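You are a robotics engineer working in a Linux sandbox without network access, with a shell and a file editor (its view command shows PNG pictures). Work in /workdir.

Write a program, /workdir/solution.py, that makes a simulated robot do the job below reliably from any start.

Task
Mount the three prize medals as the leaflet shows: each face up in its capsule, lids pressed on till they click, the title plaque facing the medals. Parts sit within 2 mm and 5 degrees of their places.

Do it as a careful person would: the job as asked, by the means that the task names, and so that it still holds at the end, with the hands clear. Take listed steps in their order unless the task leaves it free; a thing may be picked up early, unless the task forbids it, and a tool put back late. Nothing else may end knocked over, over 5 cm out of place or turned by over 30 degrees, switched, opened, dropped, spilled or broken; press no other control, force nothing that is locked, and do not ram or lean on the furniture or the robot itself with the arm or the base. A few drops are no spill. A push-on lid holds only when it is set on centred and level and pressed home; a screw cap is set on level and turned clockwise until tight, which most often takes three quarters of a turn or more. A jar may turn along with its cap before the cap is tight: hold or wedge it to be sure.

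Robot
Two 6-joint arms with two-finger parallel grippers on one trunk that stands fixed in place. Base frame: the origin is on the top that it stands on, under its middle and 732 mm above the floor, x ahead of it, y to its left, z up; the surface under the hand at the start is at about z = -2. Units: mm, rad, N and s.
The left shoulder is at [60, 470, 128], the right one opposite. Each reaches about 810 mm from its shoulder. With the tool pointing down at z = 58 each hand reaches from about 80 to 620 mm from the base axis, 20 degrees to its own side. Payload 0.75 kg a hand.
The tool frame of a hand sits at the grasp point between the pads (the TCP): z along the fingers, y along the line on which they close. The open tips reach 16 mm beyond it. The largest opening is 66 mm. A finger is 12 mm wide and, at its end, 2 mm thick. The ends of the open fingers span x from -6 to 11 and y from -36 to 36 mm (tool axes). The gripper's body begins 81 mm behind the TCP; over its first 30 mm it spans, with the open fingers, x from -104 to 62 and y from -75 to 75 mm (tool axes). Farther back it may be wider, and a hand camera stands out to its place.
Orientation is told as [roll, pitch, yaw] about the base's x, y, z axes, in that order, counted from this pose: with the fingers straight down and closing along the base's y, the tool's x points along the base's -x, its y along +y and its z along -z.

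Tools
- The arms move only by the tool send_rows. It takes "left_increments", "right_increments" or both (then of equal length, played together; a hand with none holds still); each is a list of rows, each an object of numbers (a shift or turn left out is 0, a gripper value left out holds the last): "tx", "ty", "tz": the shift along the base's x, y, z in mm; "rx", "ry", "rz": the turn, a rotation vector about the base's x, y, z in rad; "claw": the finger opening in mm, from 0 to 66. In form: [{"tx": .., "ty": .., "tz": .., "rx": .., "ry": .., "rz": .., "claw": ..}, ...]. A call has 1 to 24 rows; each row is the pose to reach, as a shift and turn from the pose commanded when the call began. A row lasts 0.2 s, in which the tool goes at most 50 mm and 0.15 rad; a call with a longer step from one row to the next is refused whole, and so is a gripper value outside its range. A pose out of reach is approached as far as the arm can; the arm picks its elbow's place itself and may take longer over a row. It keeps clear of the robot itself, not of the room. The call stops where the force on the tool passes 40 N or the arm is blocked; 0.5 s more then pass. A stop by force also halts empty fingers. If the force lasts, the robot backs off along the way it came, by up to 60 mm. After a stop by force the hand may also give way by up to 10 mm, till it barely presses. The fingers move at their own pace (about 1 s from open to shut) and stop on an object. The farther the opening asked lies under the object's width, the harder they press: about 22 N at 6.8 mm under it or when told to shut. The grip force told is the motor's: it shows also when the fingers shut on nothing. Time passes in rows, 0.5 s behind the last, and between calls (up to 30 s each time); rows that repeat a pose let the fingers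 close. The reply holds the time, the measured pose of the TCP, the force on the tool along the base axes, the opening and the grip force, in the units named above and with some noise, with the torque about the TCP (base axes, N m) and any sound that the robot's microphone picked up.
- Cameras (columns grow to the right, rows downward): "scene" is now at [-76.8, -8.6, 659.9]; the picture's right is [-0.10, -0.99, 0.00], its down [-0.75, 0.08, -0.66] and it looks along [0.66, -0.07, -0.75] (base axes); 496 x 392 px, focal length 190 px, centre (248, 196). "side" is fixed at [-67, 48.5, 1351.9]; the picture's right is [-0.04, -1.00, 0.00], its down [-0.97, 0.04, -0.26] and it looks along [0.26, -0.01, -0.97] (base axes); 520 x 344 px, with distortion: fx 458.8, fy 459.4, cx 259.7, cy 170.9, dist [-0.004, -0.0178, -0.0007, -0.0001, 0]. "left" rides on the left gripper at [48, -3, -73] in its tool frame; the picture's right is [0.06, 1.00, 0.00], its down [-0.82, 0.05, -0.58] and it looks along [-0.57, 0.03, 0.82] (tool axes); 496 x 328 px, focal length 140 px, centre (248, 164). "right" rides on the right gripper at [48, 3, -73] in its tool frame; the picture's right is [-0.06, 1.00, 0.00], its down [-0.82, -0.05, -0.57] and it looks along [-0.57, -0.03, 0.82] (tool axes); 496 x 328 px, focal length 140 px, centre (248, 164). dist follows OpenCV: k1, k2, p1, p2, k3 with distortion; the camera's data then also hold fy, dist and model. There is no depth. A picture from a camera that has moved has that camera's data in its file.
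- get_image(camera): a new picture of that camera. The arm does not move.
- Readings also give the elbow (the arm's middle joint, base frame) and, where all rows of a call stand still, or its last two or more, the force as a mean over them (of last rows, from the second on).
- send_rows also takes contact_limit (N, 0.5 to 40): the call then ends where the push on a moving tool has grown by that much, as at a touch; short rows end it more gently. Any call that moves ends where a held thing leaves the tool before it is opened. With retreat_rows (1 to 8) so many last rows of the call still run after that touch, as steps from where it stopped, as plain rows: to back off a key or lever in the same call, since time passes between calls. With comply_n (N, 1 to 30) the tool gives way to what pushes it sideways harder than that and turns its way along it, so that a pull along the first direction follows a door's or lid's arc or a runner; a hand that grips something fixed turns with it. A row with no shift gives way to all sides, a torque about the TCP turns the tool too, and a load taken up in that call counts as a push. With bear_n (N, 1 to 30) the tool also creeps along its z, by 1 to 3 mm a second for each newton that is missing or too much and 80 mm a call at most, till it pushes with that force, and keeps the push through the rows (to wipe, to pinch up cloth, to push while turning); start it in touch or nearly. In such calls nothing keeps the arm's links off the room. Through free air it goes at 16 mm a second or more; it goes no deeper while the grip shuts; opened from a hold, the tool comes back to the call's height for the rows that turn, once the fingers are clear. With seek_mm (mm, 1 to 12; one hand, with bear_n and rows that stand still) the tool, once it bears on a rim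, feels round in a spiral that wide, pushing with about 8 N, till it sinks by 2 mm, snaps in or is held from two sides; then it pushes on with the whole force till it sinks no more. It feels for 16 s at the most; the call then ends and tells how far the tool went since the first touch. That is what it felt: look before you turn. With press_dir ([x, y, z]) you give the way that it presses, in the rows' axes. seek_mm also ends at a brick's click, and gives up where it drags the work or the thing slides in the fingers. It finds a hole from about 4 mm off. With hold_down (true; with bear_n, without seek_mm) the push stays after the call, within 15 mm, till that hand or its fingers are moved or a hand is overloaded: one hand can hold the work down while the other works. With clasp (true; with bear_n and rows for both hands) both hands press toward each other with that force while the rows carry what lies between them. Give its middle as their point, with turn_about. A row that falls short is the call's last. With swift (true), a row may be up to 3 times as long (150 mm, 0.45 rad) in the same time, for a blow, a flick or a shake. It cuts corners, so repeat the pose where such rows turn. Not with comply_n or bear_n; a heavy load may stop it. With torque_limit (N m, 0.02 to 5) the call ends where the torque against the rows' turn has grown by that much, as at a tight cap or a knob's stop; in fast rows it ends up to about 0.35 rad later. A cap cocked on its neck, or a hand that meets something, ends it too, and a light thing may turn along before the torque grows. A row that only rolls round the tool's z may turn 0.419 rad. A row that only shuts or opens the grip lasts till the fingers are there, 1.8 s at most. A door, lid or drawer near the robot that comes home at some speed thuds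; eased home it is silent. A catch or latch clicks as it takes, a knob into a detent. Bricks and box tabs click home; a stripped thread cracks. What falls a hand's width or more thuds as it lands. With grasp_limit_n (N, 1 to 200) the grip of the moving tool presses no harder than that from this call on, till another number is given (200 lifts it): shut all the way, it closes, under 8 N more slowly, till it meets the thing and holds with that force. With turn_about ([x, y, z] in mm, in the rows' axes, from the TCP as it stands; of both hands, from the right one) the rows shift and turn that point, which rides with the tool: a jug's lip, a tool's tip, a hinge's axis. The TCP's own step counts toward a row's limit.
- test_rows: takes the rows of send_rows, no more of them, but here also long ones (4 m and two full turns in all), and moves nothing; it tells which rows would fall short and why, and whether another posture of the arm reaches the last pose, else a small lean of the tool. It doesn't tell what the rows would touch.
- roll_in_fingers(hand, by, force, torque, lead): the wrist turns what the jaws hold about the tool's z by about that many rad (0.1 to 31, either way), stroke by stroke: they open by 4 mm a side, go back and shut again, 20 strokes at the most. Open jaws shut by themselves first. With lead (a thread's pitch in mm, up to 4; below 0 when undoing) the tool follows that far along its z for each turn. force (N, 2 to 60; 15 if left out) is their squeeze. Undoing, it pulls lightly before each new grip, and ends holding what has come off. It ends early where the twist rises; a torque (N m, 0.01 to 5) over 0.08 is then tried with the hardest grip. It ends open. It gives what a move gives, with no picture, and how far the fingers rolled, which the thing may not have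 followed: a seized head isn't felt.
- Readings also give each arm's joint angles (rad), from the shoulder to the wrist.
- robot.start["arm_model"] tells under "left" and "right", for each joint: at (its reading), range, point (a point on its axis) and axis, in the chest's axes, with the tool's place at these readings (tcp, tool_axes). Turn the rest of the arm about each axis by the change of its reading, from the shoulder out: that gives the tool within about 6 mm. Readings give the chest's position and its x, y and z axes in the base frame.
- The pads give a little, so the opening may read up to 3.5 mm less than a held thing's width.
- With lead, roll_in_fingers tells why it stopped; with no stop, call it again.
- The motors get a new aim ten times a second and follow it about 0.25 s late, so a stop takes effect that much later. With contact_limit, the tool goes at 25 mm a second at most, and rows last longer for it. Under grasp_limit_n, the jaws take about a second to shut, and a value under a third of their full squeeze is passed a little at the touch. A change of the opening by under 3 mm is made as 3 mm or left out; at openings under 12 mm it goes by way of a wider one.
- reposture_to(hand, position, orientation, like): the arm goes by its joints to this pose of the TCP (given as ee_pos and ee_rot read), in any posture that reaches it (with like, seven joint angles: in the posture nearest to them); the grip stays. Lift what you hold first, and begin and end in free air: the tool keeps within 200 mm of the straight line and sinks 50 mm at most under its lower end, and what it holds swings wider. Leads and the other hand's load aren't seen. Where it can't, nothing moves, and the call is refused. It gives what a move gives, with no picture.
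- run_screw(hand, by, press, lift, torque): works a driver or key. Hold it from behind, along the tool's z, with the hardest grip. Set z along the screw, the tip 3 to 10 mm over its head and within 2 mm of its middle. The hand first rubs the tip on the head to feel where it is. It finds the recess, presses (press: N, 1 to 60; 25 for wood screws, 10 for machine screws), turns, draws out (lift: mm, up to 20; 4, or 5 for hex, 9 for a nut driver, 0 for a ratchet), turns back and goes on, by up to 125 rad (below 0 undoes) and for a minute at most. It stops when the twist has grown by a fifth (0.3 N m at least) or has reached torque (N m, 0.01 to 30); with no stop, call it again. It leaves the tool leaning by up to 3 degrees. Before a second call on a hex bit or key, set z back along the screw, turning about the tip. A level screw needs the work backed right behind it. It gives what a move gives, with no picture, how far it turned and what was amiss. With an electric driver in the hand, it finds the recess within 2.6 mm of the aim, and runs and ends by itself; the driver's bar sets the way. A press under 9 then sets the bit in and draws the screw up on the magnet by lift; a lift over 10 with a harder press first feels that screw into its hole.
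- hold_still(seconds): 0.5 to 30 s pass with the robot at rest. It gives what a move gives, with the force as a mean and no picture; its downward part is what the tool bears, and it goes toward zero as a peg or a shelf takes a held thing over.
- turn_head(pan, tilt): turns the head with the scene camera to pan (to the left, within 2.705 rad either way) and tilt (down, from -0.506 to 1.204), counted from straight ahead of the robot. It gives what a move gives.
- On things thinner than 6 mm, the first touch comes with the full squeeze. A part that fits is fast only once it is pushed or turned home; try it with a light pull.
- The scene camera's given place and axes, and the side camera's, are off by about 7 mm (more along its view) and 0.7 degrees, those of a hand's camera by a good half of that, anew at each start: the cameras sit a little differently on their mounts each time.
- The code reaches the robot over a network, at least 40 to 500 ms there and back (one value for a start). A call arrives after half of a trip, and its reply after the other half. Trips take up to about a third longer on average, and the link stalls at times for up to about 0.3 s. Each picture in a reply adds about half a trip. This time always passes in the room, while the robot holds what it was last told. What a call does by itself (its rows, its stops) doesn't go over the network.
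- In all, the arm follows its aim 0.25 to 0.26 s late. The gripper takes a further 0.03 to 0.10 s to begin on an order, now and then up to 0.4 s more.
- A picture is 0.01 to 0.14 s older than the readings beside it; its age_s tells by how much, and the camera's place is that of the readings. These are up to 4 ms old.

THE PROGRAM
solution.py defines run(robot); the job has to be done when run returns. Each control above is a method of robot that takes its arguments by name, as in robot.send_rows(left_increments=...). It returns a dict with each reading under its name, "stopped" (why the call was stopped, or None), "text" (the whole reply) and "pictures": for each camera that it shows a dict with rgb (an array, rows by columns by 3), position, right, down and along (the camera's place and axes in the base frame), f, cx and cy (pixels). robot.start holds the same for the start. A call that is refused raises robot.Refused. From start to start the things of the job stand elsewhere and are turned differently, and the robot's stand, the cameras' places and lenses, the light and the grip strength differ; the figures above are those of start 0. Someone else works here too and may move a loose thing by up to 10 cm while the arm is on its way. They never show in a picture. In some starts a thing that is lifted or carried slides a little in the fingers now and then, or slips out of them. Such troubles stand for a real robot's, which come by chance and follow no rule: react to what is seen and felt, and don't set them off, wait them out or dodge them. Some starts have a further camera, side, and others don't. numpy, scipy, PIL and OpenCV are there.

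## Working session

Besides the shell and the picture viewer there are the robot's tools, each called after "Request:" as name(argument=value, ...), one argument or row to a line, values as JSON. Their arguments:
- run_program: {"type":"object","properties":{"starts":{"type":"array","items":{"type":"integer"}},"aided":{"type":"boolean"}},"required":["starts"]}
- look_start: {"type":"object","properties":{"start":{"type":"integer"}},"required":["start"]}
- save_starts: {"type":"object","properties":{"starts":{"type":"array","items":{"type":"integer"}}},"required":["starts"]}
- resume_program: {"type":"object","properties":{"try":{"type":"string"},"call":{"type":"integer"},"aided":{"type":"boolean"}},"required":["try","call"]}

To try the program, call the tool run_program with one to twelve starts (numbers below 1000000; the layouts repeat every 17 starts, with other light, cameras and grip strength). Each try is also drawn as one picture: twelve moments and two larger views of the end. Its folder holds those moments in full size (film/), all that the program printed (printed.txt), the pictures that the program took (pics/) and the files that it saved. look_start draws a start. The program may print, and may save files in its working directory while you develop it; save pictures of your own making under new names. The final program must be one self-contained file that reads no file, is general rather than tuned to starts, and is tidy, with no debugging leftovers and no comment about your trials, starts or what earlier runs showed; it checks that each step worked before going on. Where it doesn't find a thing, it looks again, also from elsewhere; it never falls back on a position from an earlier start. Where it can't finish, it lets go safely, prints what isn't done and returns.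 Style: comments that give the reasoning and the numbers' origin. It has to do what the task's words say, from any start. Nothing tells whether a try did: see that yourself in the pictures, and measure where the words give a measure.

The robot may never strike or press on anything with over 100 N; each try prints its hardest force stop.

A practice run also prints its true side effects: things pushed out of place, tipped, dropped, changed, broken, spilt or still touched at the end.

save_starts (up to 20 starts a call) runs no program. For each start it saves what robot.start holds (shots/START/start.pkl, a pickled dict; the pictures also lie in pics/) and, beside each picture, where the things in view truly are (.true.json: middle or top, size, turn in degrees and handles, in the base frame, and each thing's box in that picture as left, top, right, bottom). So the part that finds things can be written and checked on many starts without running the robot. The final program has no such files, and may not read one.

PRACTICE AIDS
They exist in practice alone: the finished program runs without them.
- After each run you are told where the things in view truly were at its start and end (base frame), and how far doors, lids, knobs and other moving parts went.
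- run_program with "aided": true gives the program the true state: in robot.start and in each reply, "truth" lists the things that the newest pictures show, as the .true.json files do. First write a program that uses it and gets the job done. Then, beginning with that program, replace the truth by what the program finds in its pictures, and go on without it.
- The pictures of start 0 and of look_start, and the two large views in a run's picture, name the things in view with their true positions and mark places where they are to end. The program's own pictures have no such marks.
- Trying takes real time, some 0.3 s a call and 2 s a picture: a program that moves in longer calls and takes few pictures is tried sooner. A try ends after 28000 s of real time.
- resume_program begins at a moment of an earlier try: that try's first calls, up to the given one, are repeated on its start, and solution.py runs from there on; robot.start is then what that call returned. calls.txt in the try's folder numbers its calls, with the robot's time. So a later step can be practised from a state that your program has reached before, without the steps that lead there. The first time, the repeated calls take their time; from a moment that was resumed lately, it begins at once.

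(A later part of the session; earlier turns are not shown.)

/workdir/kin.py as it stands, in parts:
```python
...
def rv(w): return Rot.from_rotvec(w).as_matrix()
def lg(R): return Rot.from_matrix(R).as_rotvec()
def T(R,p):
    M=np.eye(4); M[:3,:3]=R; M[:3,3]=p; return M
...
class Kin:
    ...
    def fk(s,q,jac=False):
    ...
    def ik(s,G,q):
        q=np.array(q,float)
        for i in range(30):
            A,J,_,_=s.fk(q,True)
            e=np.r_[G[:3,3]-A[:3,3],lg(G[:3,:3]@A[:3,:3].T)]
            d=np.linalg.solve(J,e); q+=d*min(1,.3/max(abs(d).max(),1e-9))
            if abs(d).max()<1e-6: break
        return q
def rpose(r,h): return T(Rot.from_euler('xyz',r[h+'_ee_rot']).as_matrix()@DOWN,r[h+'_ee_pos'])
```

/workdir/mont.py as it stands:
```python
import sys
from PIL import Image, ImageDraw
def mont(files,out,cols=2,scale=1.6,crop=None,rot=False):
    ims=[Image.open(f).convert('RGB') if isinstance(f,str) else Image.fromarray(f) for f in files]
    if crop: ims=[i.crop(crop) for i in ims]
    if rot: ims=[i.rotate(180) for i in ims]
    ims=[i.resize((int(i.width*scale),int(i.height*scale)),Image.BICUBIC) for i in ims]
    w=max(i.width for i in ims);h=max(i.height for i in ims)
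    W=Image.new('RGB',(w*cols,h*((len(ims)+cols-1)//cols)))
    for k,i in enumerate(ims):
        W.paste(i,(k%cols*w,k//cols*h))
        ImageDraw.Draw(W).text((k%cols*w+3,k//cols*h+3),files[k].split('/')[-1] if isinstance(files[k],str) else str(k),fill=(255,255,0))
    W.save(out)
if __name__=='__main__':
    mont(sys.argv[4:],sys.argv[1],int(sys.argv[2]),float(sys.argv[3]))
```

Request:
run_program(
  starts=[1],
)

```text
start 1: the program ran to its end; ended at 224 s after 88 calls; force stops 0; side effects: none; picture: runs/008_start1/film.png
truly, at the start (base frame, mm): small capsule cup middle [173.0, 211.0, 6.0], turned -27.0 degrees; bronze prize medal middle [371.0, -68.0, 16.0], turned -92.0 degrees; large capsule cup middle [331.0, 191.0, 13.0], turned -10.0 degrees; gold prize medal middle [368.0, -158.0, 16.0], turned -92.0 degrees; medium capsule cup middle [253.0, 256.0, 9.0], turned -89.0 degrees; silver prize medal middle [374.0, 27.0, 16.0], turned -92.0 degrees; title plaque middle [401.0, 146.0, 21.0], turned -92.0 degrees; small capsule lid middle [332.0, -234.0, 9.0], turned 131.0 degrees; large capsule lid middle [204.0, -383.0, 6.0], turned 56.0 degrees; medium capsule lid middle [170.0, -241.0, 7.0], turned 43.0 degrees; postage printer print key middle [546.0, -439.0, 121.0], slid to -0.0 (shut 0.0, open 3.0); postage printer middle [558.0, -439.0, 53.0], turned -92.0 degrees; numbering press knob middle [273.0, -640.0, 66.0], turned to -0.0 degrees (shut 0.0, open 18.0); sleeve heat sealer bar middle [591.0, 270.0, 87.0], turned to -0.0 degrees (shut 0.0, open 24.0); numbering press middle [277.0, -640.0, 34.0], turned -92.0 degrees; library seal press lever middle [288.0, 510.0, 124.0], turned to -0.0 degrees (shut 0.0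, open 26.0)
truly, at the end (base frame, mm): small capsule cup middle [173.0, 211.0, 6.0], turned -27.0 degrees; bronze prize medal middle [371.0, -68.0, 16.0], turned -92.0 degrees; large capsule cup middle [331.0, 191.0, 13.0], turned -10.0 degrees; gold prize medal middle [368.0, -158.0, 16.0], turned -92.0 degrees; medium capsule cup middle [253.0, 256.0, 9.0], turned -89.0 degrees; silver prize medal middle [374.0, 27.0, 16.0], turned -92.0 degrees; title plaque middle [401.0, 146.0, 21.0], turned -92.0 degrees; small capsule lid middle [332.0, -234.0, 9.0], turned 131.0 degrees; large capsule lid middle [204.0, -383.0, 6.0], turned 56.0 degrees; medium capsule lid middle [170.0, -241.0, 7.0], turned 43.0 degrees; medal stand middle [261.0, -65.0, 18.0], turned -92.0 degrees; medal board middle [306.0, -66.0, 3.0], turned -92.0 degrees; library seal press lever middle [288.0, 510.0, 124.0], turned to -0.0 degrees (shut 0.0, open 26.0); library seal press seal die middle [315.0, 509.0, 50.0], slid to -0.0 (shut 0.0, open 16.0); library seal press middle [315.0, 509.0, 41.0], turned -92.0 degrees; medal leaflet middle [555.0, -107.0, 124.0], turned -89.0 degrees
truly, parts that move: postage printer print key slides from 0 (shut) to 3 (open) mm: -0 at the start, -0 to -0 on the way, -0 at the end; numbering press knob turns from 0 (shut) to 18 (open) degrees: -0 at the start, -0 to -0 on the way, -0 at the end; sleeve heat sealer bar turns from 0 (shut) to 24 (open) degrees: -0 at the start, -0 to -0 on the way, -0 at the end; library seal press lever turns from 0 (shut) to 26 (open) degrees: -0 at the start, -0 to -0 on the way, -0 at the end; library seal press seal die slides from 0 (shut) to 16 (open) mm: -0 at the start, -0 to -0 on the way, -0 at the end
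03, 0.09, 0.1]
right_gripper_width: 66.0
right_finger_force: 0.0
right_joint angles: [1.089, 0.522, 0.0, 1.211, 0.002, 1.438, 0.286]
right_elbow: [152.9, -292.0, 358.0]
chest position: [-0.1, -0.1, 128.1]
chest axes: [[1.0, 0.0, 0.0], [0.0, 1.0, 0.0], [0.0, 0.0, 1.0]]
head pan, tilt: [-0.037, 1.108] 4.2 [-0.50709916  8.12837766 20.34658833  1.51720044  1.14583416 -2.14871159]
```

```bash
cd /workdir; python3 - <<'E'
import pickle,glob
from kin import *
np.set_printoptions(precision=1,suppress=True,linewidth=170,formatter={'float':lambda x:f'{x:5.1f}'})
s,L=pickle.load(open(sorted(glob.glob('runs/*/log.pkl'))[-1],'rb'))
K=Kin(s,'right')
for t,h,d in L:
    if 'tag' in d: print(d['tag'],(d['q']-d['qc'])*1e3,K.fk(d['q'])[:3,3]-K.fk(d['qc'])[:3,3])
E
```

```text
up [ -1.3   7.6  17.0   0.6   0.0  -1.1] [ -1.5  -4.0  -8.7]
up [ -2.3   8.0  16.4  -0.5   1.4  -2.1] [ -0.9  -4.5  -8.7]
up [ -3.5   7.7  14.3  -1.3  -1.8  -3.1] [  0.2  -3.8  -8.0]
up [ -4.0   6.2  13.1  -2.2  -2.6  -4.4] [  0.8  -3.6  -6.9]
up [ -4.5   7.7  11.0  -0.1  -0.5  -5.1] [  0.7  -3.5  -7.0]
up [ -3.3   7.6   9.1  -2.9  -1.6  -4.3] [  1.0  -2.9  -6.4]
up [ -4.6  11.6   7.8  -2.0   2.3  -5.3] [  1.2  -3.6  -7.9]
up [ -3.9   9.5   6.3  -3.1   1.7  -6.2] [  1.3  -3.0  -6.5]
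up [ -4.2   8.0   5.8  -4.1  -4.3  -7.1] [  2.2  -2.0  -5.6]
up [ -4.0   6.9   4.4  -2.8  -4.2  -8.2] [  2.1  -1.5  -4.7]
up [ -4.0   8.8   3.9  -2.2  -4.8  -2.1] [  2.0  -1.3  -5.5]
up [ -4.7   7.5   7.3  -2.0  -5.9  -3.1] [  2.0  -2.0  -5.8]
up [ -4.4   7.1   5.5  -1.5  -4.9  -4.2] [  1.9  -1.6  -5.1]
up [ -2.1  12.8   4.1  -2.3   3.3  -4.1] [  0.4  -2.5  -7.4]
up [ -1.2  11.4   3.0  -3.2  -1.5  -3.1] [  0.7  -1.2  -6.4]
up [ -2.0  11.8   1.2  -4.1   1.3  -4.1] [  1.2  -1.6  -6.1]
up [ -3.0   9.8   1.2  -5.0  -2.0  -5.1] [  2.1  -1.3  -5.1]
up [ -4.3   8.7   4.6  -4.4  -5.1  -6.2] [  2.5  -1.7  -5.6]
up [ -3.1   6.6   6.7  -5.1  -6.2  -7.2] [  2.0  -1.8  -5.2]
up [ -3.9   6.3  10.7  -4.0  -5.3  -1.2] [  1.6  -2.9  -6.1]
up [ -3.8   7.8   9.4  -4.6  -2.3  -2.4] [  1.4  -3.2  -6.4]
up [ -3.8  10.6   7.9  -5.0   4.7  -3.3] [  1.0  -4.3  -7.2]
up [ -3.5   9.0   6.6  -5.8  -1.1  -4.2] [  1.8  -2.9  -6.2]
up [ -2.8   7.5   6.4  -4.9  -4.6  -5.0] [  1.6  -2.0  -5.5]
up [ -3.7   6.0  11.6  -6.1  -8.9  -6.1] [  2.0  -2.7  -6.2]
up [ -3.8   3.9  10.3  -7.1  -7.5  -6.9] [  2.3  -2.7  -4.9]
up [ -4.4   5.1  10.9   2.5  -7.3  -6.2] [  0.7  -2.2  -5.6]
up [ -4.5   5.0   9.2  -1.7  -4.2  -7.0] [  1.4  -2.7  -5.0]
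up [ -4.9   4.7   7.5  -1.5  -3.9  -8.2] [  1.8  -2.4  -4.3]
up [ -4.9   3.4   9.3  -2.1  -8.7  -9.1] [  2.1  -2.0  -4.3]
slow [  3.2  19.9  12.7  -1.1   4.8  -1.1] [ -3.4  -4.0 -12.9]
slow [  1.8  31.7  14.4   1.6  -2.3  -0.1] [ -3.0  -3.3 -19.5]
slow [  6.2  31.5  20.1   0.8  -2.7   5.9] [ -5.3  -3.3 -21.2]
slow [  3.9  33.1  13.0   1.8   3.4   3.9] [ -4.0  -2.8 -20.2]
slow [  3.1  30.2  19.5   4.8  -3.4   0.8] [ -4.2  -2.5 -21.0]
slow [  5.6  32.4  21.0   1.4  -0.7   5.7] [ -4.9  -2.6 -22.8]
slow [  4.8  32.6  17.3   1.5  -0.5   8.6] [ -4.0  -1.6 -22.0]
slow [  5.3  32.1  14.8   2.4  -1.5   7.6] [ -3.8  -0.3 -21.2]
d1.5_1 [  1.4  16.7   9.2  -0.5  -4.5   1.9] [ -1.2  -1.1 -11.0]
d1.5_1 [  1.3  22.1  11.2  -0.4  -8.7  -0.1] [ -1.1  -0.9 -14.3]
d1.5_1 [  0.5  17.9  12.4   0.1  -1.5   1.7] [ -1.6  -2.5 -12.5]
d1.5_1 [ -1.7  17.8  12.5   0.1  -1.1   1.8] [ -0.7  -3.1 -12.5]
d1.5_1 [ -0.3  17.9  15.1   1.5  -3.8   1.7] [ -1.6  -2.8 -13.3]
d1.5_1 [  1.9  18.7  10.3  -0.3  -0.9   1.9] [ -2.0  -1.9 -12.3]
d1.5_2 [  0.1  19.5   6.6   2.8  -0.2   1.8] [ -1.4  -1.4 -11.6]
d1.5_2 [ -1.3  18.8  11.1   0.0   1.9  -2.2] [ -1.0  -3.3 -12.6]
d1.5_2 [  0.3  16.5  13.8  -0.4  -5.1   2.7] [ -1.3  -2.2 -12.2]
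d1.5_2 [  0.6  17.0  12.5   0.2  -2.4   2.9] [ -1.6  -2.3 -12.1]
d1.5_2 [ -0.1  18.5   9.0  -0.1   4.9  -0.1] [ -1.5  -3.1 -11.8]
d1.5_2 [ -0.2  17.8  14.9  -0.2  -0.8  -0.1] [ -1.6  -3.4 -13.2]
d1.0_1 [  0.6  25.3  13.0   0.2  -4.1   3.0] [ -1.6  -2.3 -16.4]
d1.0_1 [ -0.3  22.0  16.8   1.4  -2.2   1.7] [ -2.0  -3.5 -15.8]
d1.0_1 [ -0.4  22.4  12.4  -0.7  -4.7   2.9] [ -0.8  -2.3 -14.8]
d1.0_1 [ -0.6  23.6  11.6  -2.5  -4.0   1.6] [ -0.4  -2.5 -15.1]
d1.0_1 [ -1.5  24.9  12.9  -0.0   2.9  -4.0] [ -1.3  -4.0 -16.1]
d1.0_1 [  0.5  25.6   9.1   0.2  -6.9   1.9] [ -0.8  -1.0 -15.4]
d1.0_2 [  0.8  19.4  15.1   0.2  -4.5   2.1] [ -1.8  -2.6 -14.1]
d1.0_2 [ -0.5  20.2  12.6  -0.4   2.7  -0.1] [ -1.5  -3.6 -13.7]
d1.0_2 [ -0.3  21.1  14.4   1.3  -6.1  -0.1] [ -1.3  -2.3 -14.7]
d1.0_2 [ -2.0  21.8  11.4   1.4   4.7  -0.4] [ -1.2  -3.9 -14.1]
d1.0_2 [  0.2  18.5   9.1  -0.2  -2.9  -0.3] [ -0.9  -1.7 -11.9]
d1.0_2 [  0.1  17.7  12.5   1.6   2.6   1.6] [ -2.1  -3.2 -12.4]
```

```bash
cd /workdir
python3 - <<'E'
import pickle
from mont import mont
s,L=pickle.load(open('runs/007_start0/log.pkl','rb'))
P=[d for t,h,d in L if t=='pic']
mont([d['p']['rgb'][:200] for d in P[:18]+P[24:30]],'v/a.png',4,0.95)
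E
```

```text
(no output)
```

View /workdir/v/a.png

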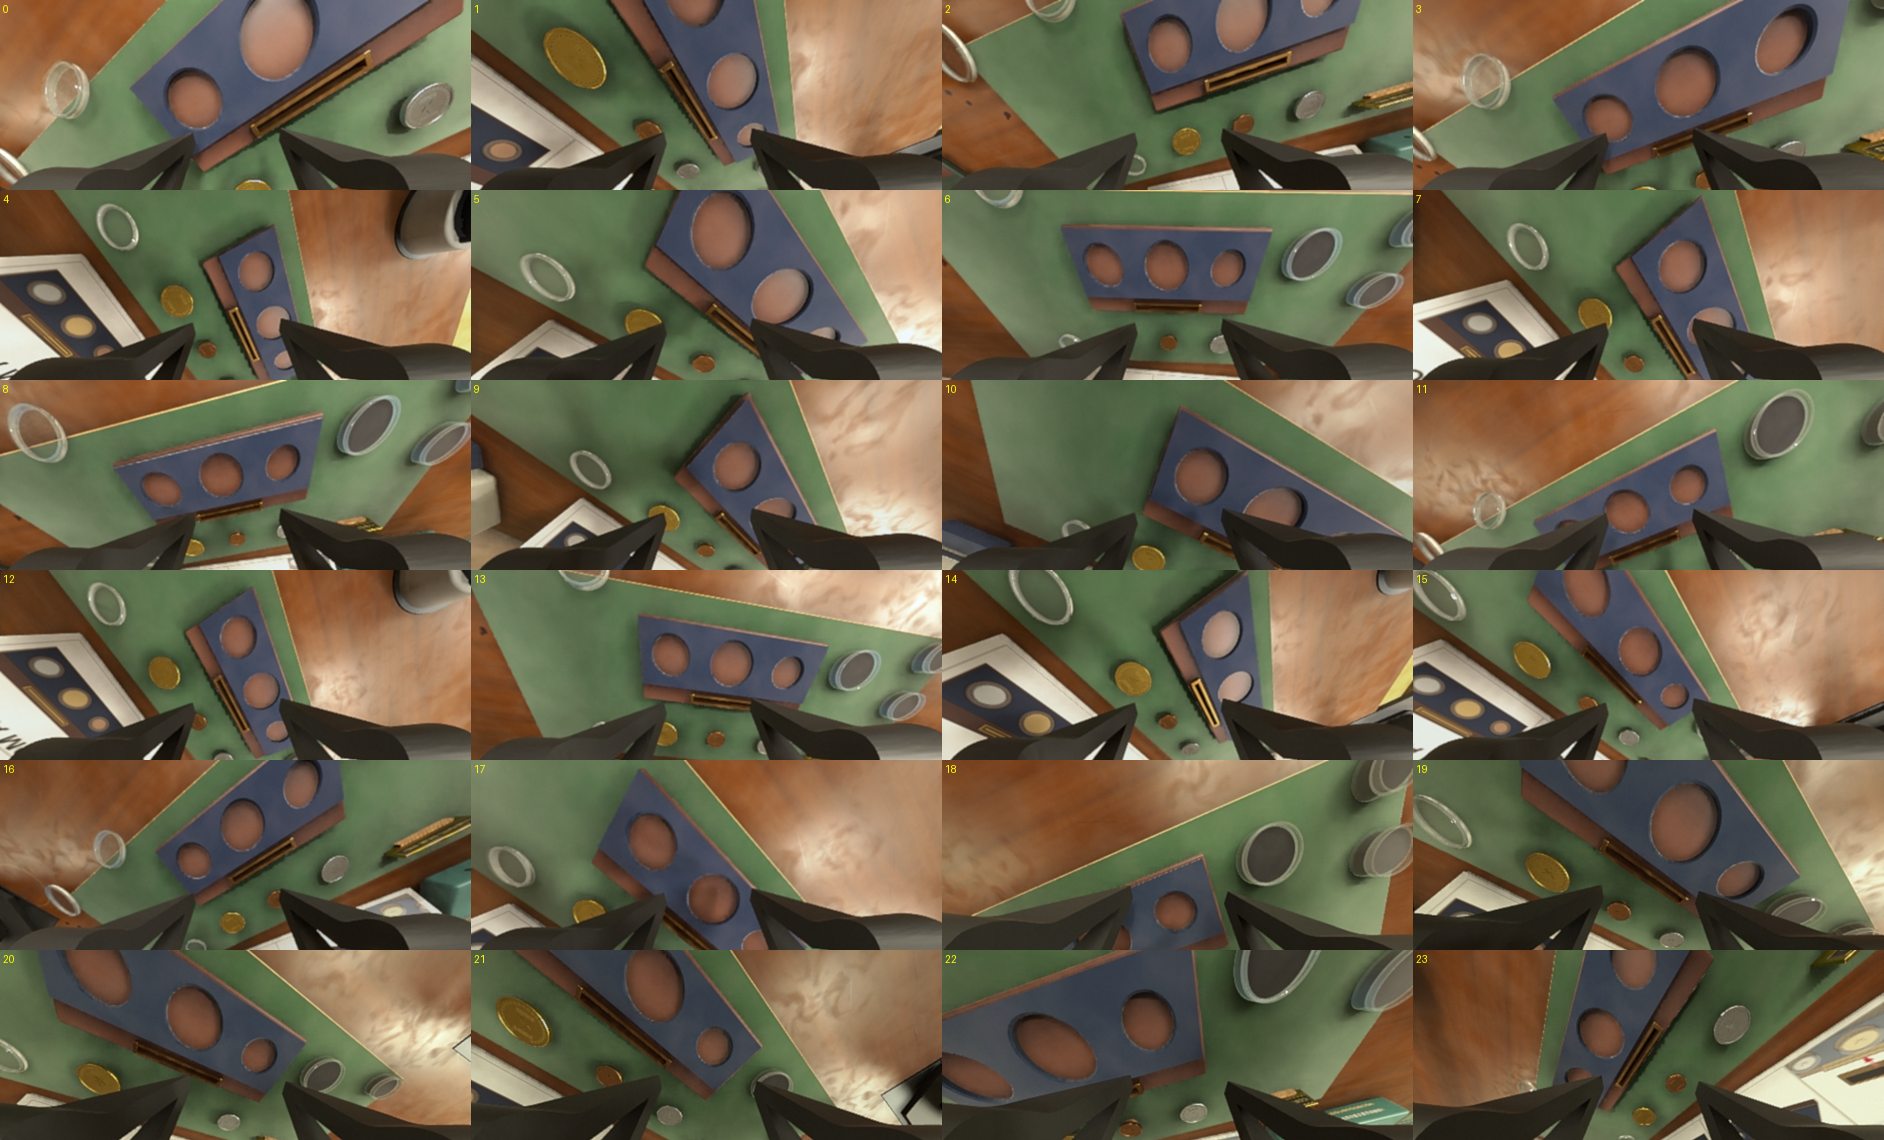

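```bash
cd /workdir; cat > ba.py <<'E'
import pickle,cv2,sys
from kin import *
from scipy.ndimage import map_coordinates, gaussian_filter1d
from scipy.optimize import least_squares
np.set_printoptions(precision=2,suppress=True,linewidth=170)
def campose(p): return T(Rot.from_matrix(np.array([p['right'],p['down'],p['along']]).T).as_matrix(),p['position'])
def ex(x): return T(rv(x[3:]),x[:3])
def proj(p,C,X):
    Y=(X-C[:3,3])@C[:3,:3]; z=np.maximum(Y[:,2],5)
    return np.c_[p['cx']-.5+p['f']*Y[:,0]/z,p['cy']-.5+p['f']*Y[:,1]/z]
G0=dict(hy=114,x0=-46,x1=29,sx=-8,y0=76,y1=0,y2=-76,r0=20,r1=27,r2=23.5,dep=7,bz=-20,bx0=-80,bx1=170,by=310)
def model(g,C):
    P=[];D=[];K=[]
    def line(a,b,k,n):
        a=np.array(a,float);b=np.array(b,float);t=(np.arange(n)+.5)/n
        P.append(a+(b-a)*t[:,None]);D.append(np.tile((b-a)/np.linalg.norm(b-a),(n,1)));K.extend([k]*n)
    c=[(g['x0'],-g['hy'],0),(g['x1'],-g['hy'],0),(g['x1'],g['hy'],0),(g['x0'],g['hy'],0)]
    for i in range(4): line(c[i],c[(i+1)%4],i,(16,40)[i%2])
    a=np.arange(40)/40*2*np.pi; u=np.c_[np.cos(a),np.sin(a),0*a]; t=np.c_[np.sin(a),-np.cos(a),0*a]
    for i in range(3):
        X=np.array([g['sx'],g[f'y{i}'],0])+u*g[f'r{i}']
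        far=(((X-C[:3,3])*u).sum(1)>0); X[far,2]=-g['dep']
        P.append(X);D.append(t);K.extend([4+i]*40)
    c=[(g['bx0'],-g['by'],g['bz']),(g['bx1'],-g['by'],g['bz']),(g['bx1'],g['by'],g['bz']),(g['bx0'],g['by'],g['bz'])]
    for i in range(4): line(c[i],c[(i+1)%4],7+i,(20,50)[i%2])
    return np.vstack(P),np.vstack(D),np.array(K)
def free(uv,h):
    u,v=uv.T
    return (u>4)&(u<491)&(v>4)&(v<(128+np.maximum(abs(u-250)-50,0)*.13))|((abs(u-250)<38)&(v<250)&(v>4))
def measure(p,C,g,w):
    X,D,K=model(g,C); uv=proj(p,C,X); t=proj(p,C,X+D*.1)-uv; t/=np.linalg.norm(t,axis=1)[:,None]+1e-9
    n=np.c_[t[:,1],-t[:,0]]  # inward
    s=np.arange(-w-3,w+3.01,.25); pts=uv[:,None]+n[:,None]*s[None,:,None]
    im=p['rgb'].astype(np.float32)
    prof=np.stack([map_coordinates(im[...,c],[pts[...,1],pts[...,0]],order=1,mode='nearest') for c in range(3)],-1)
    l=np.log(prof+8)
    sig=np.where((K<7)[:,None],l[...,2]-(l[...,0]+l[...,1])/2,l[...,1]-l[...,0])
    d=gaussian_filter1d(sig,3,axis=1,order=1)*4
    d[:,:12]=0;d[:,-12:]=0
    j=d.argmax(1); i=np.arange(len(j)); ok=(d[i,j]>.05)&free(uv,0)&(j>12)&(j<len(s)-13)&(((X-C[:3,3])@C[:3,2])>20)
    j=np.clip(j,12,len(s)-13)
    off=s[j]
    # half-way crossing between the colours on both sides
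    A=prof[i,j-9];B=prof[i,j+9]; seg=prof[i[:,None],j[:,None]+np.arange(-9,10)]
    dv=B-A
    f=((seg-A[:,None])*dv[:,None]).sum(2)/((dv*dv).sum(1)[:,None]+1e-6)
    off2=s[j]+(9.5-np.clip(f,0,1).sum(1))*.25
    if w<3: off=off2
    return ok,uv+n*off[:,None],n,K
def res(p,C,g,m):
    ok,tg,n,K=m; return ((proj(p,C,model(g,Cv[0])[0])-tg)*n).sum(1)[ok]
Cv=[None]
def fit(p,C,g,ws=(20,12,6,3,2)):
    for w in ws:
        m=measure(p,C,g,w); Cv[0]=C
        if m[0].sum()<30: return None,None
        r=least_squares(lambda x:np.r_[res(p,C@ex(x),g,m),x[:3]/20,x[3:]/.1],np.zeros(6),loss='soft_l1' if w>3 else 'cauchy',f_scale=w/6,x_scale=[1,1,1,.01,.01,.01])
        C=C@ex(r.x)
    return C,m
def load(f):
    s,L=pickle.load(open(f,'rb')); t=[t for t in s['truth'] if t['name']=='medal stand'][0]
    S=T(rv([0,0,np.radians(t['yaw']+90)]),[*t['centre'][:2],t['foot_top_z'][0]+20])
    return s,S,[dict(d,h=h) for k,h,d in L if k=='pic']
if __name__=='__main__':
    g=dict(G0); V=[]
    for f in('runs/007_start0/log.pkl','runs/007_start3/log.pkl'):
        s,S,P=load(f)
        for d in P:
            d['S']=S; d['C0']=np.linalg.inv(S)@campose(d['p']); d['C']=d['C0']; d['f']=f; V.append(d)
    keys=[k for k in g if k not in('by','y1','bx0')]
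    for it in range(4):
        U=[];A=[];b=[]
        for d in V:
            C,m=fit(d['p'],d['C'],g,(20,12,6,3,2) if it<2 else (3,2))
            if C is None: d['n']=0; continue
            d['C']=C; Cv[0]=C; m=measure(d['p'],C,g,4 if it<1 else 2); r=res(d['p'],C,g,m); d['n']=(abs(r)<.7).sum(); d['rms']=np.median(abs(r))
            if d['n']<80: continue
            Jc=np.array([(res(d['p'],C@ex(np.eye(6)[i]*1e-4),g,m)-r)/1e-4 for i in range(6)]).T
            Jg=np.array([(res(d['p'],C,{**g,k:g[k]+1e-3},m)-r)/1e-3 for k in keys]).T
            w=1/np.sqrt(1+(r/(1.5 if it<2 else .4))**2); Jc*=w[:,None];Jg*=w[:,None]
            Q=np.eye(len(r))-Jc@np.linalg.pinv(Jc); A.append(Q@Jg); b.append(Q@(r*w))
        dx=-np.linalg.lstsq(np.vstack(A),np.concatenate(b),rcond=None)[0]
        for k,x in zip(keys,dx): g[k]+=x
        print({k:round(float(v),2) for k,v in g.items()},len(A),np.median([d.get('rms',9) for d in V]))
    pickle.dump((g,V),open('ba.pkl','wb'))
E
time python3 ba.py
cat > ov.py <<'E'
from ba import *
from mont import mont
g,V=pickle.load(open('ba.pkl','rb'))
out=[]
for k in (0,6,20,22,55,75):
    d=V[k]; im=cv2.resize(d['p']['rgb'][:190],None,fx=2,fy=2,interpolation=cv2.INTER_CUBIC)
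    for u in proj(d['p'],d['C'],model(g,d['C'])[0]):
        if abs(u).max()<1e3: cv2.circle(im,tuple(np.round((u*2+.5)*16).astype(int)),12,(255,255,0),-1,cv2.LINE_AA,4)
    out.append(im)
mont(out,'v/a.png',2,1)
E
python3 ov.py
```

```text
{'hy': 113.18, 'x0': -46.43, 'x1': 27.46, 'sx': -10.91, 'y0': 75.02, 'y1': 0.0, 'y2': -76.75, 'r0': 19.11, 'r1': 25.95, 'r2': 22.53, 'dep': 3.71, 'bz': -23.29, 'bx0': -80.0, 'bx1': 169.29, 'by': 310.0} 50 0.7499999825871075
{'hy': 114.24, 'x0': -46.99, 'x1': 26.95, 'sx': -11.17, 'y0': 75.88, 'y1': 0.0, 'y2': -77.76, 'r0': 19.74, 'r1': 26.62, 'r2': 23.17, 'dep': 5.03, 'bz': -21.97, 'bx0': -80.0, 'bx1': 168.54, 'by': 310.0} 84 0.2374541698719846
{'hy': 114.67, 'x0': -47.2, 'x1': 26.81, 'sx': -11.24, 'y0': 76.19, 'y1': 0.0, 'y2': -78.1, 'r0': 19.84, 'r1': 26.75, 'r2': 23.29, 'dep': 5.22, 'bz': -21.47, 'bx0': -80.0, 'bx1': 168.35, 'by': 310.0} 88 0.20430785111967004
{'hy': 115.02, 'x0': -47.41, 'x1': 26.72, 'sx': -11.33, 'y0': 76.44, 'y1': 0.0, 'y2': -78.37, 'r0': 19.91, 'r1': 26.84, 'r2': 23.39, 'dep': 5.33, 'bz': -20.97, 'bx0': -80.0, 'bx1': 168.13, 'by': 310.0} 89 0.19602512911199999
real	0m37.785s
user	0m36.520s
sys	0m1.009s
```

View /workdir/v/a.png

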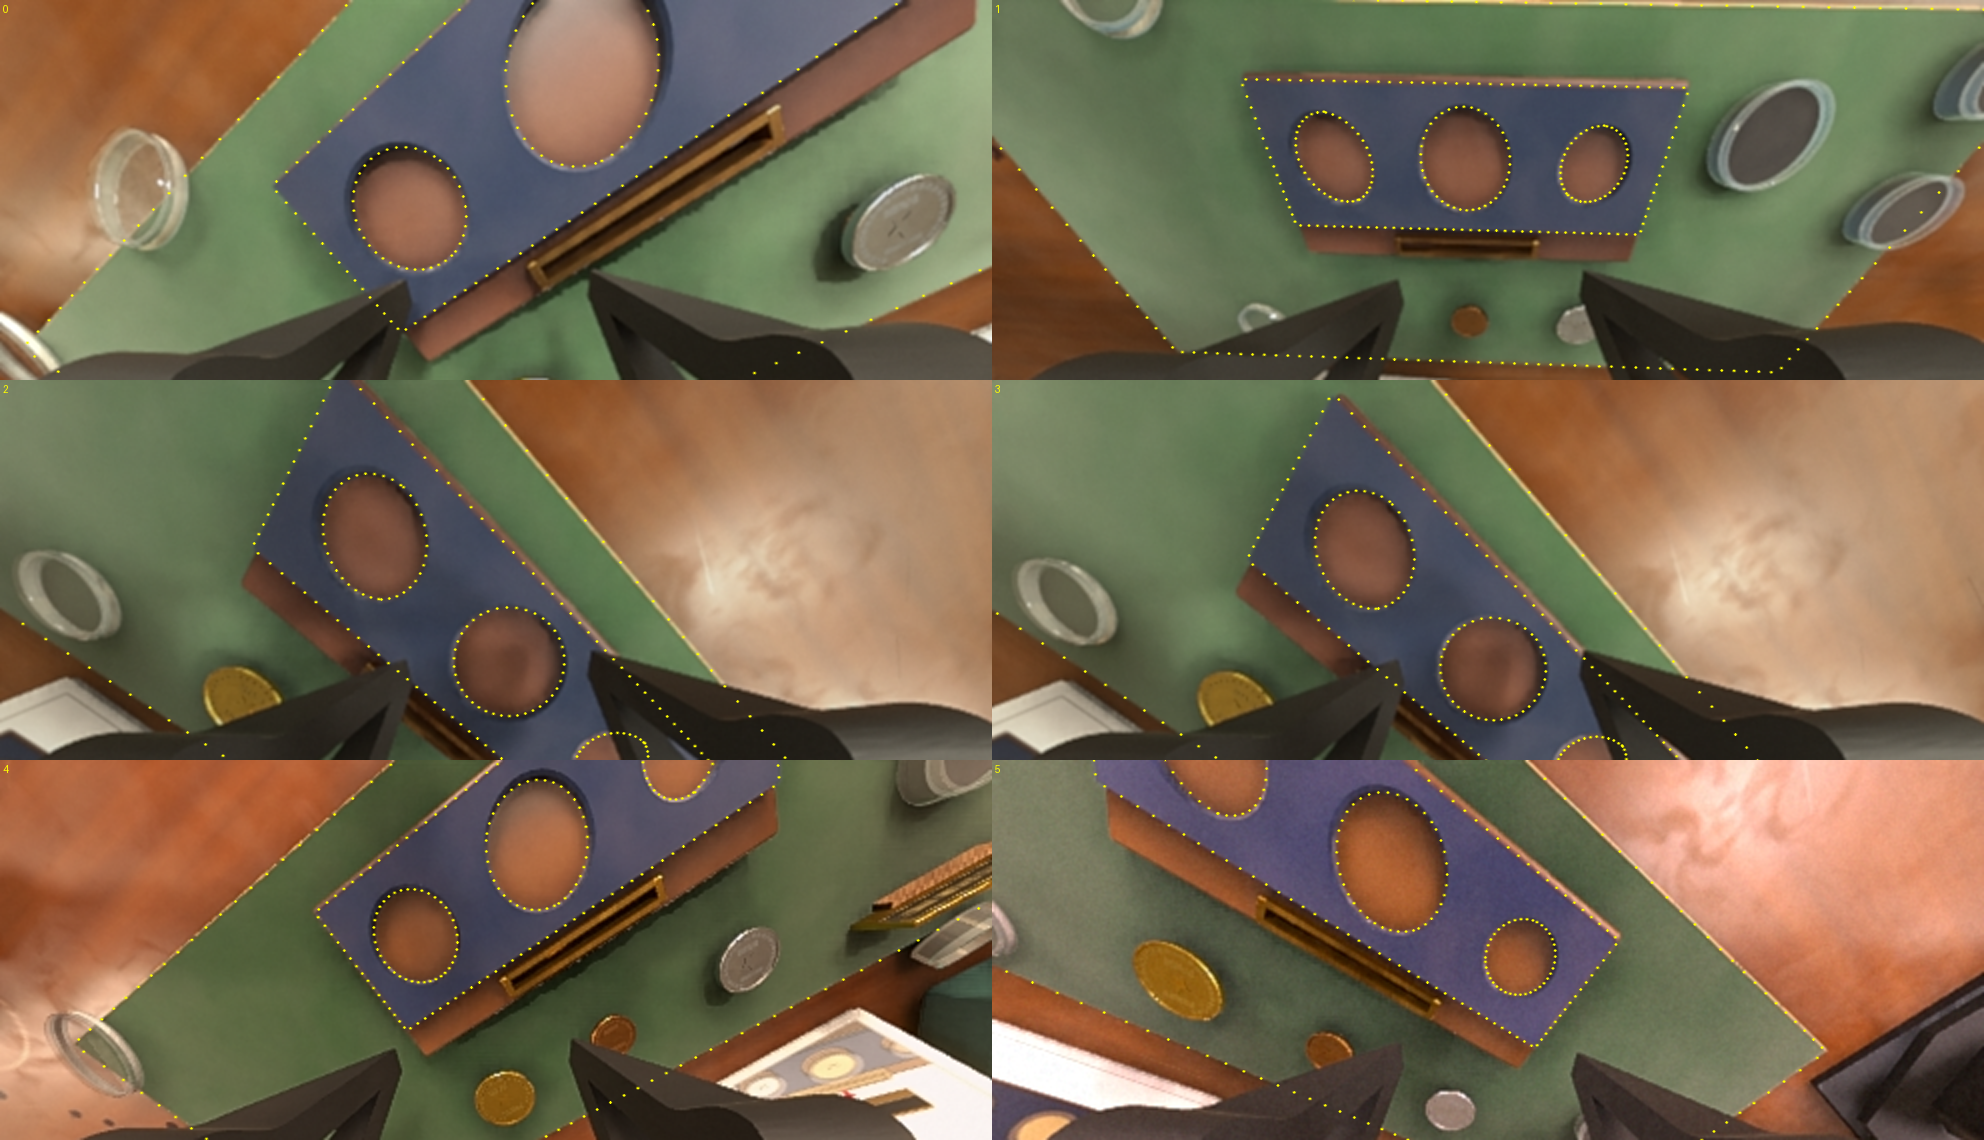

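```bash
cd /workdir; sed -i 's/for it in range(4)/for it in range(12)/; s/^G0=.*/G0=dict(hy=115,x0=-47.4,x1=26.7,sx=-11.3,y0=76.4,y1=0,y2=-78.4,r0=19.9,r1=26.8,r2=23.4,dep=5.4,bz=-20,bx0=-80,bx1=168,by=309)/' ba.py; python3 ba.py | tail -3
cat > em.py <<'E'
from ba import *
g,V=pickle.load(open('ba.pkl','rb'))
for f in sorted({d['f'] for d in V}):
  s=load(f)[0]
  for h in('right','left'):
    K=Kin(s,h); U=[d for d in V if d['f']==f and d['h']==h and d['n']>130 and d['rms']<.3]
    M=np.linalg.inv(rpose(s,h))@campose(s['pictures'][h])
    for d in U:
        d['qp']=K.ik(campose(d['p'])@np.linalg.inv(M),d['q'])
    def pred(x,d,mode):
        q=d['qp']; A,J,P,W=K.fk(q,True)
        r=np.hypot(*(A[:2,3]-P[0,:2]))/500
        dq=x[:6].copy()
        if mode>0:
            lever=lambda i:np.cross(P[4]-P[i],[0,0,-1])@W[i]/500
            dq[1]+=x[16]*lever(1); dq[2]+=x[17]*lever(2)
        if mode>1: dq+=x[18:24]*(q-U[0]['qp'])
        return np.linalg.inv(d['S']@T(rv([0,0,x[15]]),x[12:15]))@K.fk(q+dq)@M@ex(x[6:12])
    def err(x,mode):
        o=[]
        for d in U:
            Cp=pred(x,d,mode); Mi=np.linalg.inv(M); A=d['C']@Mi; B=Cp@Mi
            o.append(np.r_[A[:3,3]-B[:3,3],lg(A[:3,:3]@B[:3,:3].T)*57.3])
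        return np.array(o)
    print(f,h,len(U),'raw',err(np.zeros(24),0).mean(0),err(np.zeros(24),0).std(0))
    sig=np.array([.05]*6+[3]*3+[.008]*3+[.5,.5,1,.006]+[.05,.05]+[.03]*6)
    for mode in(0,1,2):
        r=least_squares(lambda x:np.r_[(err(x*sig,mode)/[.5,.5,.5,.25,.25,.25]).ravel(),x],np.zeros(24)); x=r.x*sig
        print(mode,err(x,mode).std(0),'dq',x[:6]*57.3,'mnt',x[6:9],x[9:12]*57.3,x[16:]*57.3 if mode else '')
    if h=='right': print(err(x,2)[-8:])
E
python3 em.py
```

```text
{'hy': 115.09, 'x0': -47.82, 'x1': 26.28, 'sx': -11.72, 'y0': 76.51, 'y1': 0.0, 'y2': -78.44, 'r0': 19.94, 'r1': 26.87, 'r2': 23.42, 'dep': 5.43, 'bz': -20.24, 'bx0': -80.0, 'bx1': 167.0, 'by': 309.0} 89 0.1812975674551408
{'hy': 115.08, 'x0': -47.82, 'x1': 26.28, 'sx': -11.72, 'y0': 76.5, 'y1': 0.0, 'y2': -78.43, 'r0': 19.93, 'r1': 26.87, 'r2': 23.42, 'dep': 5.43, 'bz': -20.25, 'bx0': -80.0, 'bx1': 167.0, 'by': 309.0} 89 0.1814257461490543
{'hy': 115.09, 'x0': -47.82, 'x1': 26.28, 'sx': -11.72, 'y0': 76.5, 'y1': 0.0, 'y2': -78.44, 'r0': 19.94, 'r1': 26.87, 'r2': 23.42, 'dep': 5.43, 'bz': -20.24, 'bx0': -80.0, 'bx1': 167.0, 'by': 309.0} 89 0.18236383326979483
runs/007_start0/log.pkl right 21 raw [ 1.84 -6.61  1.61 -2.53 -0.28 -3.42] [0.97 0.72 0.83 0.35 0.85 0.2 ]
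0 [0.28 0.2  0.5  0.05 0.24 0.07] dq [-0.24  0.62 -0.41 -0.57  1.67  3.8 ] mnt [-0.35  0.47 -4.29] [-0.09 -0.44 -0.18] 
1 [0.28 0.18 0.5  0.05 0.24 0.07] dq [-0.24  0.54  0.17 -0.57  1.69  3.81] mnt [-0.35  0.43 -4.23] [-0.09 -0.44 -0.18] [ 0.07 -0.99  0.    0.    0.    0.    0.    0.  ]
2 [0.27 0.15 0.4  0.07 0.23 0.07] dq [-0.24  0.94 -1.08 -0.55  1.96  3.81] mnt [-0.46  0.13 -3.94] [-0.14 -0.41 -0.15] [-0.2   0.52  0.1   0.52  0.52  0.16  0.26  0.08]
[[ 0.39  0.08 -0.31  0.04  0.3   0.08]
 [-0.08  0.09 -0.4  -0.07 -0.24 -0.1 ]
 [-0.19  0.02 -0.04 -0.05 -0.17 -0.02]
 [-0.21 -0.06 -0.19 -0.   -0.27 -0.05]
 [ 0.06  0.15 -0.02  0.01 -0.16 -0.01]
 [ 0.02 -0.2  -0.1   0.01 -0.26 -0.06]
 [-0.09 -0.13 -0.45  0.06 -0.32 -0.01]
 [-0.12 -0.1  -0.39 -0.03 -0.25 -0.09]]
runs/007_start0/log.pkl left 14 raw [ 3.62  2.83 -7.44  2.34 -0.03  3.15] [0.91 1.16 0.58 0.46 0.55 0.23]
0 [0.29 0.37 0.3  0.1  0.17 0.07] dq [-0.04  0.79 -0.44 -0.96  1.35  3.53] mnt [-1.79 -0.9   4.  ] [-0.28  0.21  0.08] 
1 [0.3  0.33 0.23 0.1  0.17 0.07] dq [-0.03  1.29  0.47 -0.98  1.39  3.55] mnt [-1.68 -0.73  3.8 ] [-0.28  0.18  0.05] [-0.37 -1.77  0.    0.    0.    0.    0.    0.  ]
2 [0.23 0.22 0.23 0.12 0.16 0.07] dq [-0.01  0.34 -0.53 -1.06  1.59  3.48] mnt [-1.54 -0.58  3.56] [-0.34  0.12  0.02] [ 0.77 -0.59  0.25 -0.15  0.49  0.62  0.26 -0.03]
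runs/007_start3/log.pkl right 24 raw [-5.34 -2.37  7.76 -1.46 -0.35  3.11] [1.54 4.25 1.27 0.19 0.4  0.27]
0 [0.31 0.25 0.44 0.08 0.15 0.06] dq [ 0.19  0.55 -0.37 -1.47  1.36 -2.15] mnt [  3.25  -1.44 -12.82] [-0.09  0.47  0.19] 
1 [0.29 0.26 0.41 0.09 0.15 0.06] dq [ 0.21  1.07 -0.09 -1.49  1.37 -2.21] mnt [  3.18  -1.2  -13.12] [-0.07  0.48  0.2 ] [-0.34 -0.76  0.    0.    0.    0.    0.    0.  ]
2 [0.29 0.24 0.37 0.09 0.13 0.07] dq [ 0.2   0.48 -0.81 -1.44  1.39 -2.11] mnt [  3.14  -1.3  -13.2 ] [-0.09  0.5   0.22] [0.34 0.44 0.05 0.05 0.47 0.4  0.29 0.04]
[[ 0.49  0.09 -0.15 -0.02  0.17  0.01]
 [ 0.22  0.26 -0.4  -0.19  0.06 -0.1 ]
 [-0.18  0.11 -0.07 -0.01 -0.11 -0.02]
 [-0.09 -0.5   0.4   0.08 -0.09 -0.01]
 [ 0.14  0.06  0.04 -0.03  0.1  -0.06]
 [-0.05  0.2   0.   -0.1   0.01 -0.07]
 [ 0.16  0.11 -0.13 -0.08  0.07 -0.04]
 [ 0.12  0.21 -0.29 -0.12  0.07 -0.07]]
runs/007_start3/log.pkl left 15 raw [-5.35  2.82  2.83  2.89 -1.38  3.43] [1.27 4.77 1.05 0.55 0.58 0.24]
0 [0.34 0.37 0.36 0.1  0.16 0.06] dq [ 0.32  0.71 -0.36 -2.07  1.37  4.15] mnt [ -1.31  -4.87 -10.69] [-0.11  0.37  0.16] 
1 [0.33 0.33 0.32 0.1  0.15 0.07] dq [ 0.34  1.11  0.92 -2.1   1.45  4.17] mnt [ -1.18  -4.75 -10.8 ] [-0.12  0.33  0.13] [-0.26 -2.49  0.    0.    0.    0.    0.    0.  ]
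2 [0.27 0.27 0.32 0.11 0.14 0.07] dq [ 0.36 -0.3  -0.47 -2.13  1.77  4.11] mnt [ -1.06  -5.11 -10.19] [-0.16  0.3   0.1 ] [ 1.3  -0.69  0.31 -0.45  0.48  0.33  0.02 -0.03]
```

```bash
cd /workdir
python3 - <<'E'
from mont import mont
import numpy as np, cv2
from PIL import Image
p='runs/003_start0/pics/'
def L(f,box,g=1): 
    a=np.array(Image.open(p+f).convert('RGB').crop(box)); return (255*(a/255.)**g).astype(np.uint8)
mont([L('020_right.png',(160,120,340,300),.55),L('037_right.png',(160,120,340,300),.55),L('040_right.png',(160,120,340,300),.55)],'v/a.png',3,3.6)
mont([L('042_left.png',(190,75,300,175)),L('042_left.png',(325,65,435,165)),L('044_left.png',(315,0,425,100)),L('032_right.png',(235,70,345,170)),L('035_right.png',(390,60,496,160)),L('029_right.png',(35,100,145,200)),L('049_left.png',(40,60,150,160)),L('046_left.png',(180,130,290,230))],'v/b.png',4,4.4)
E
```

```text
(no output)
```

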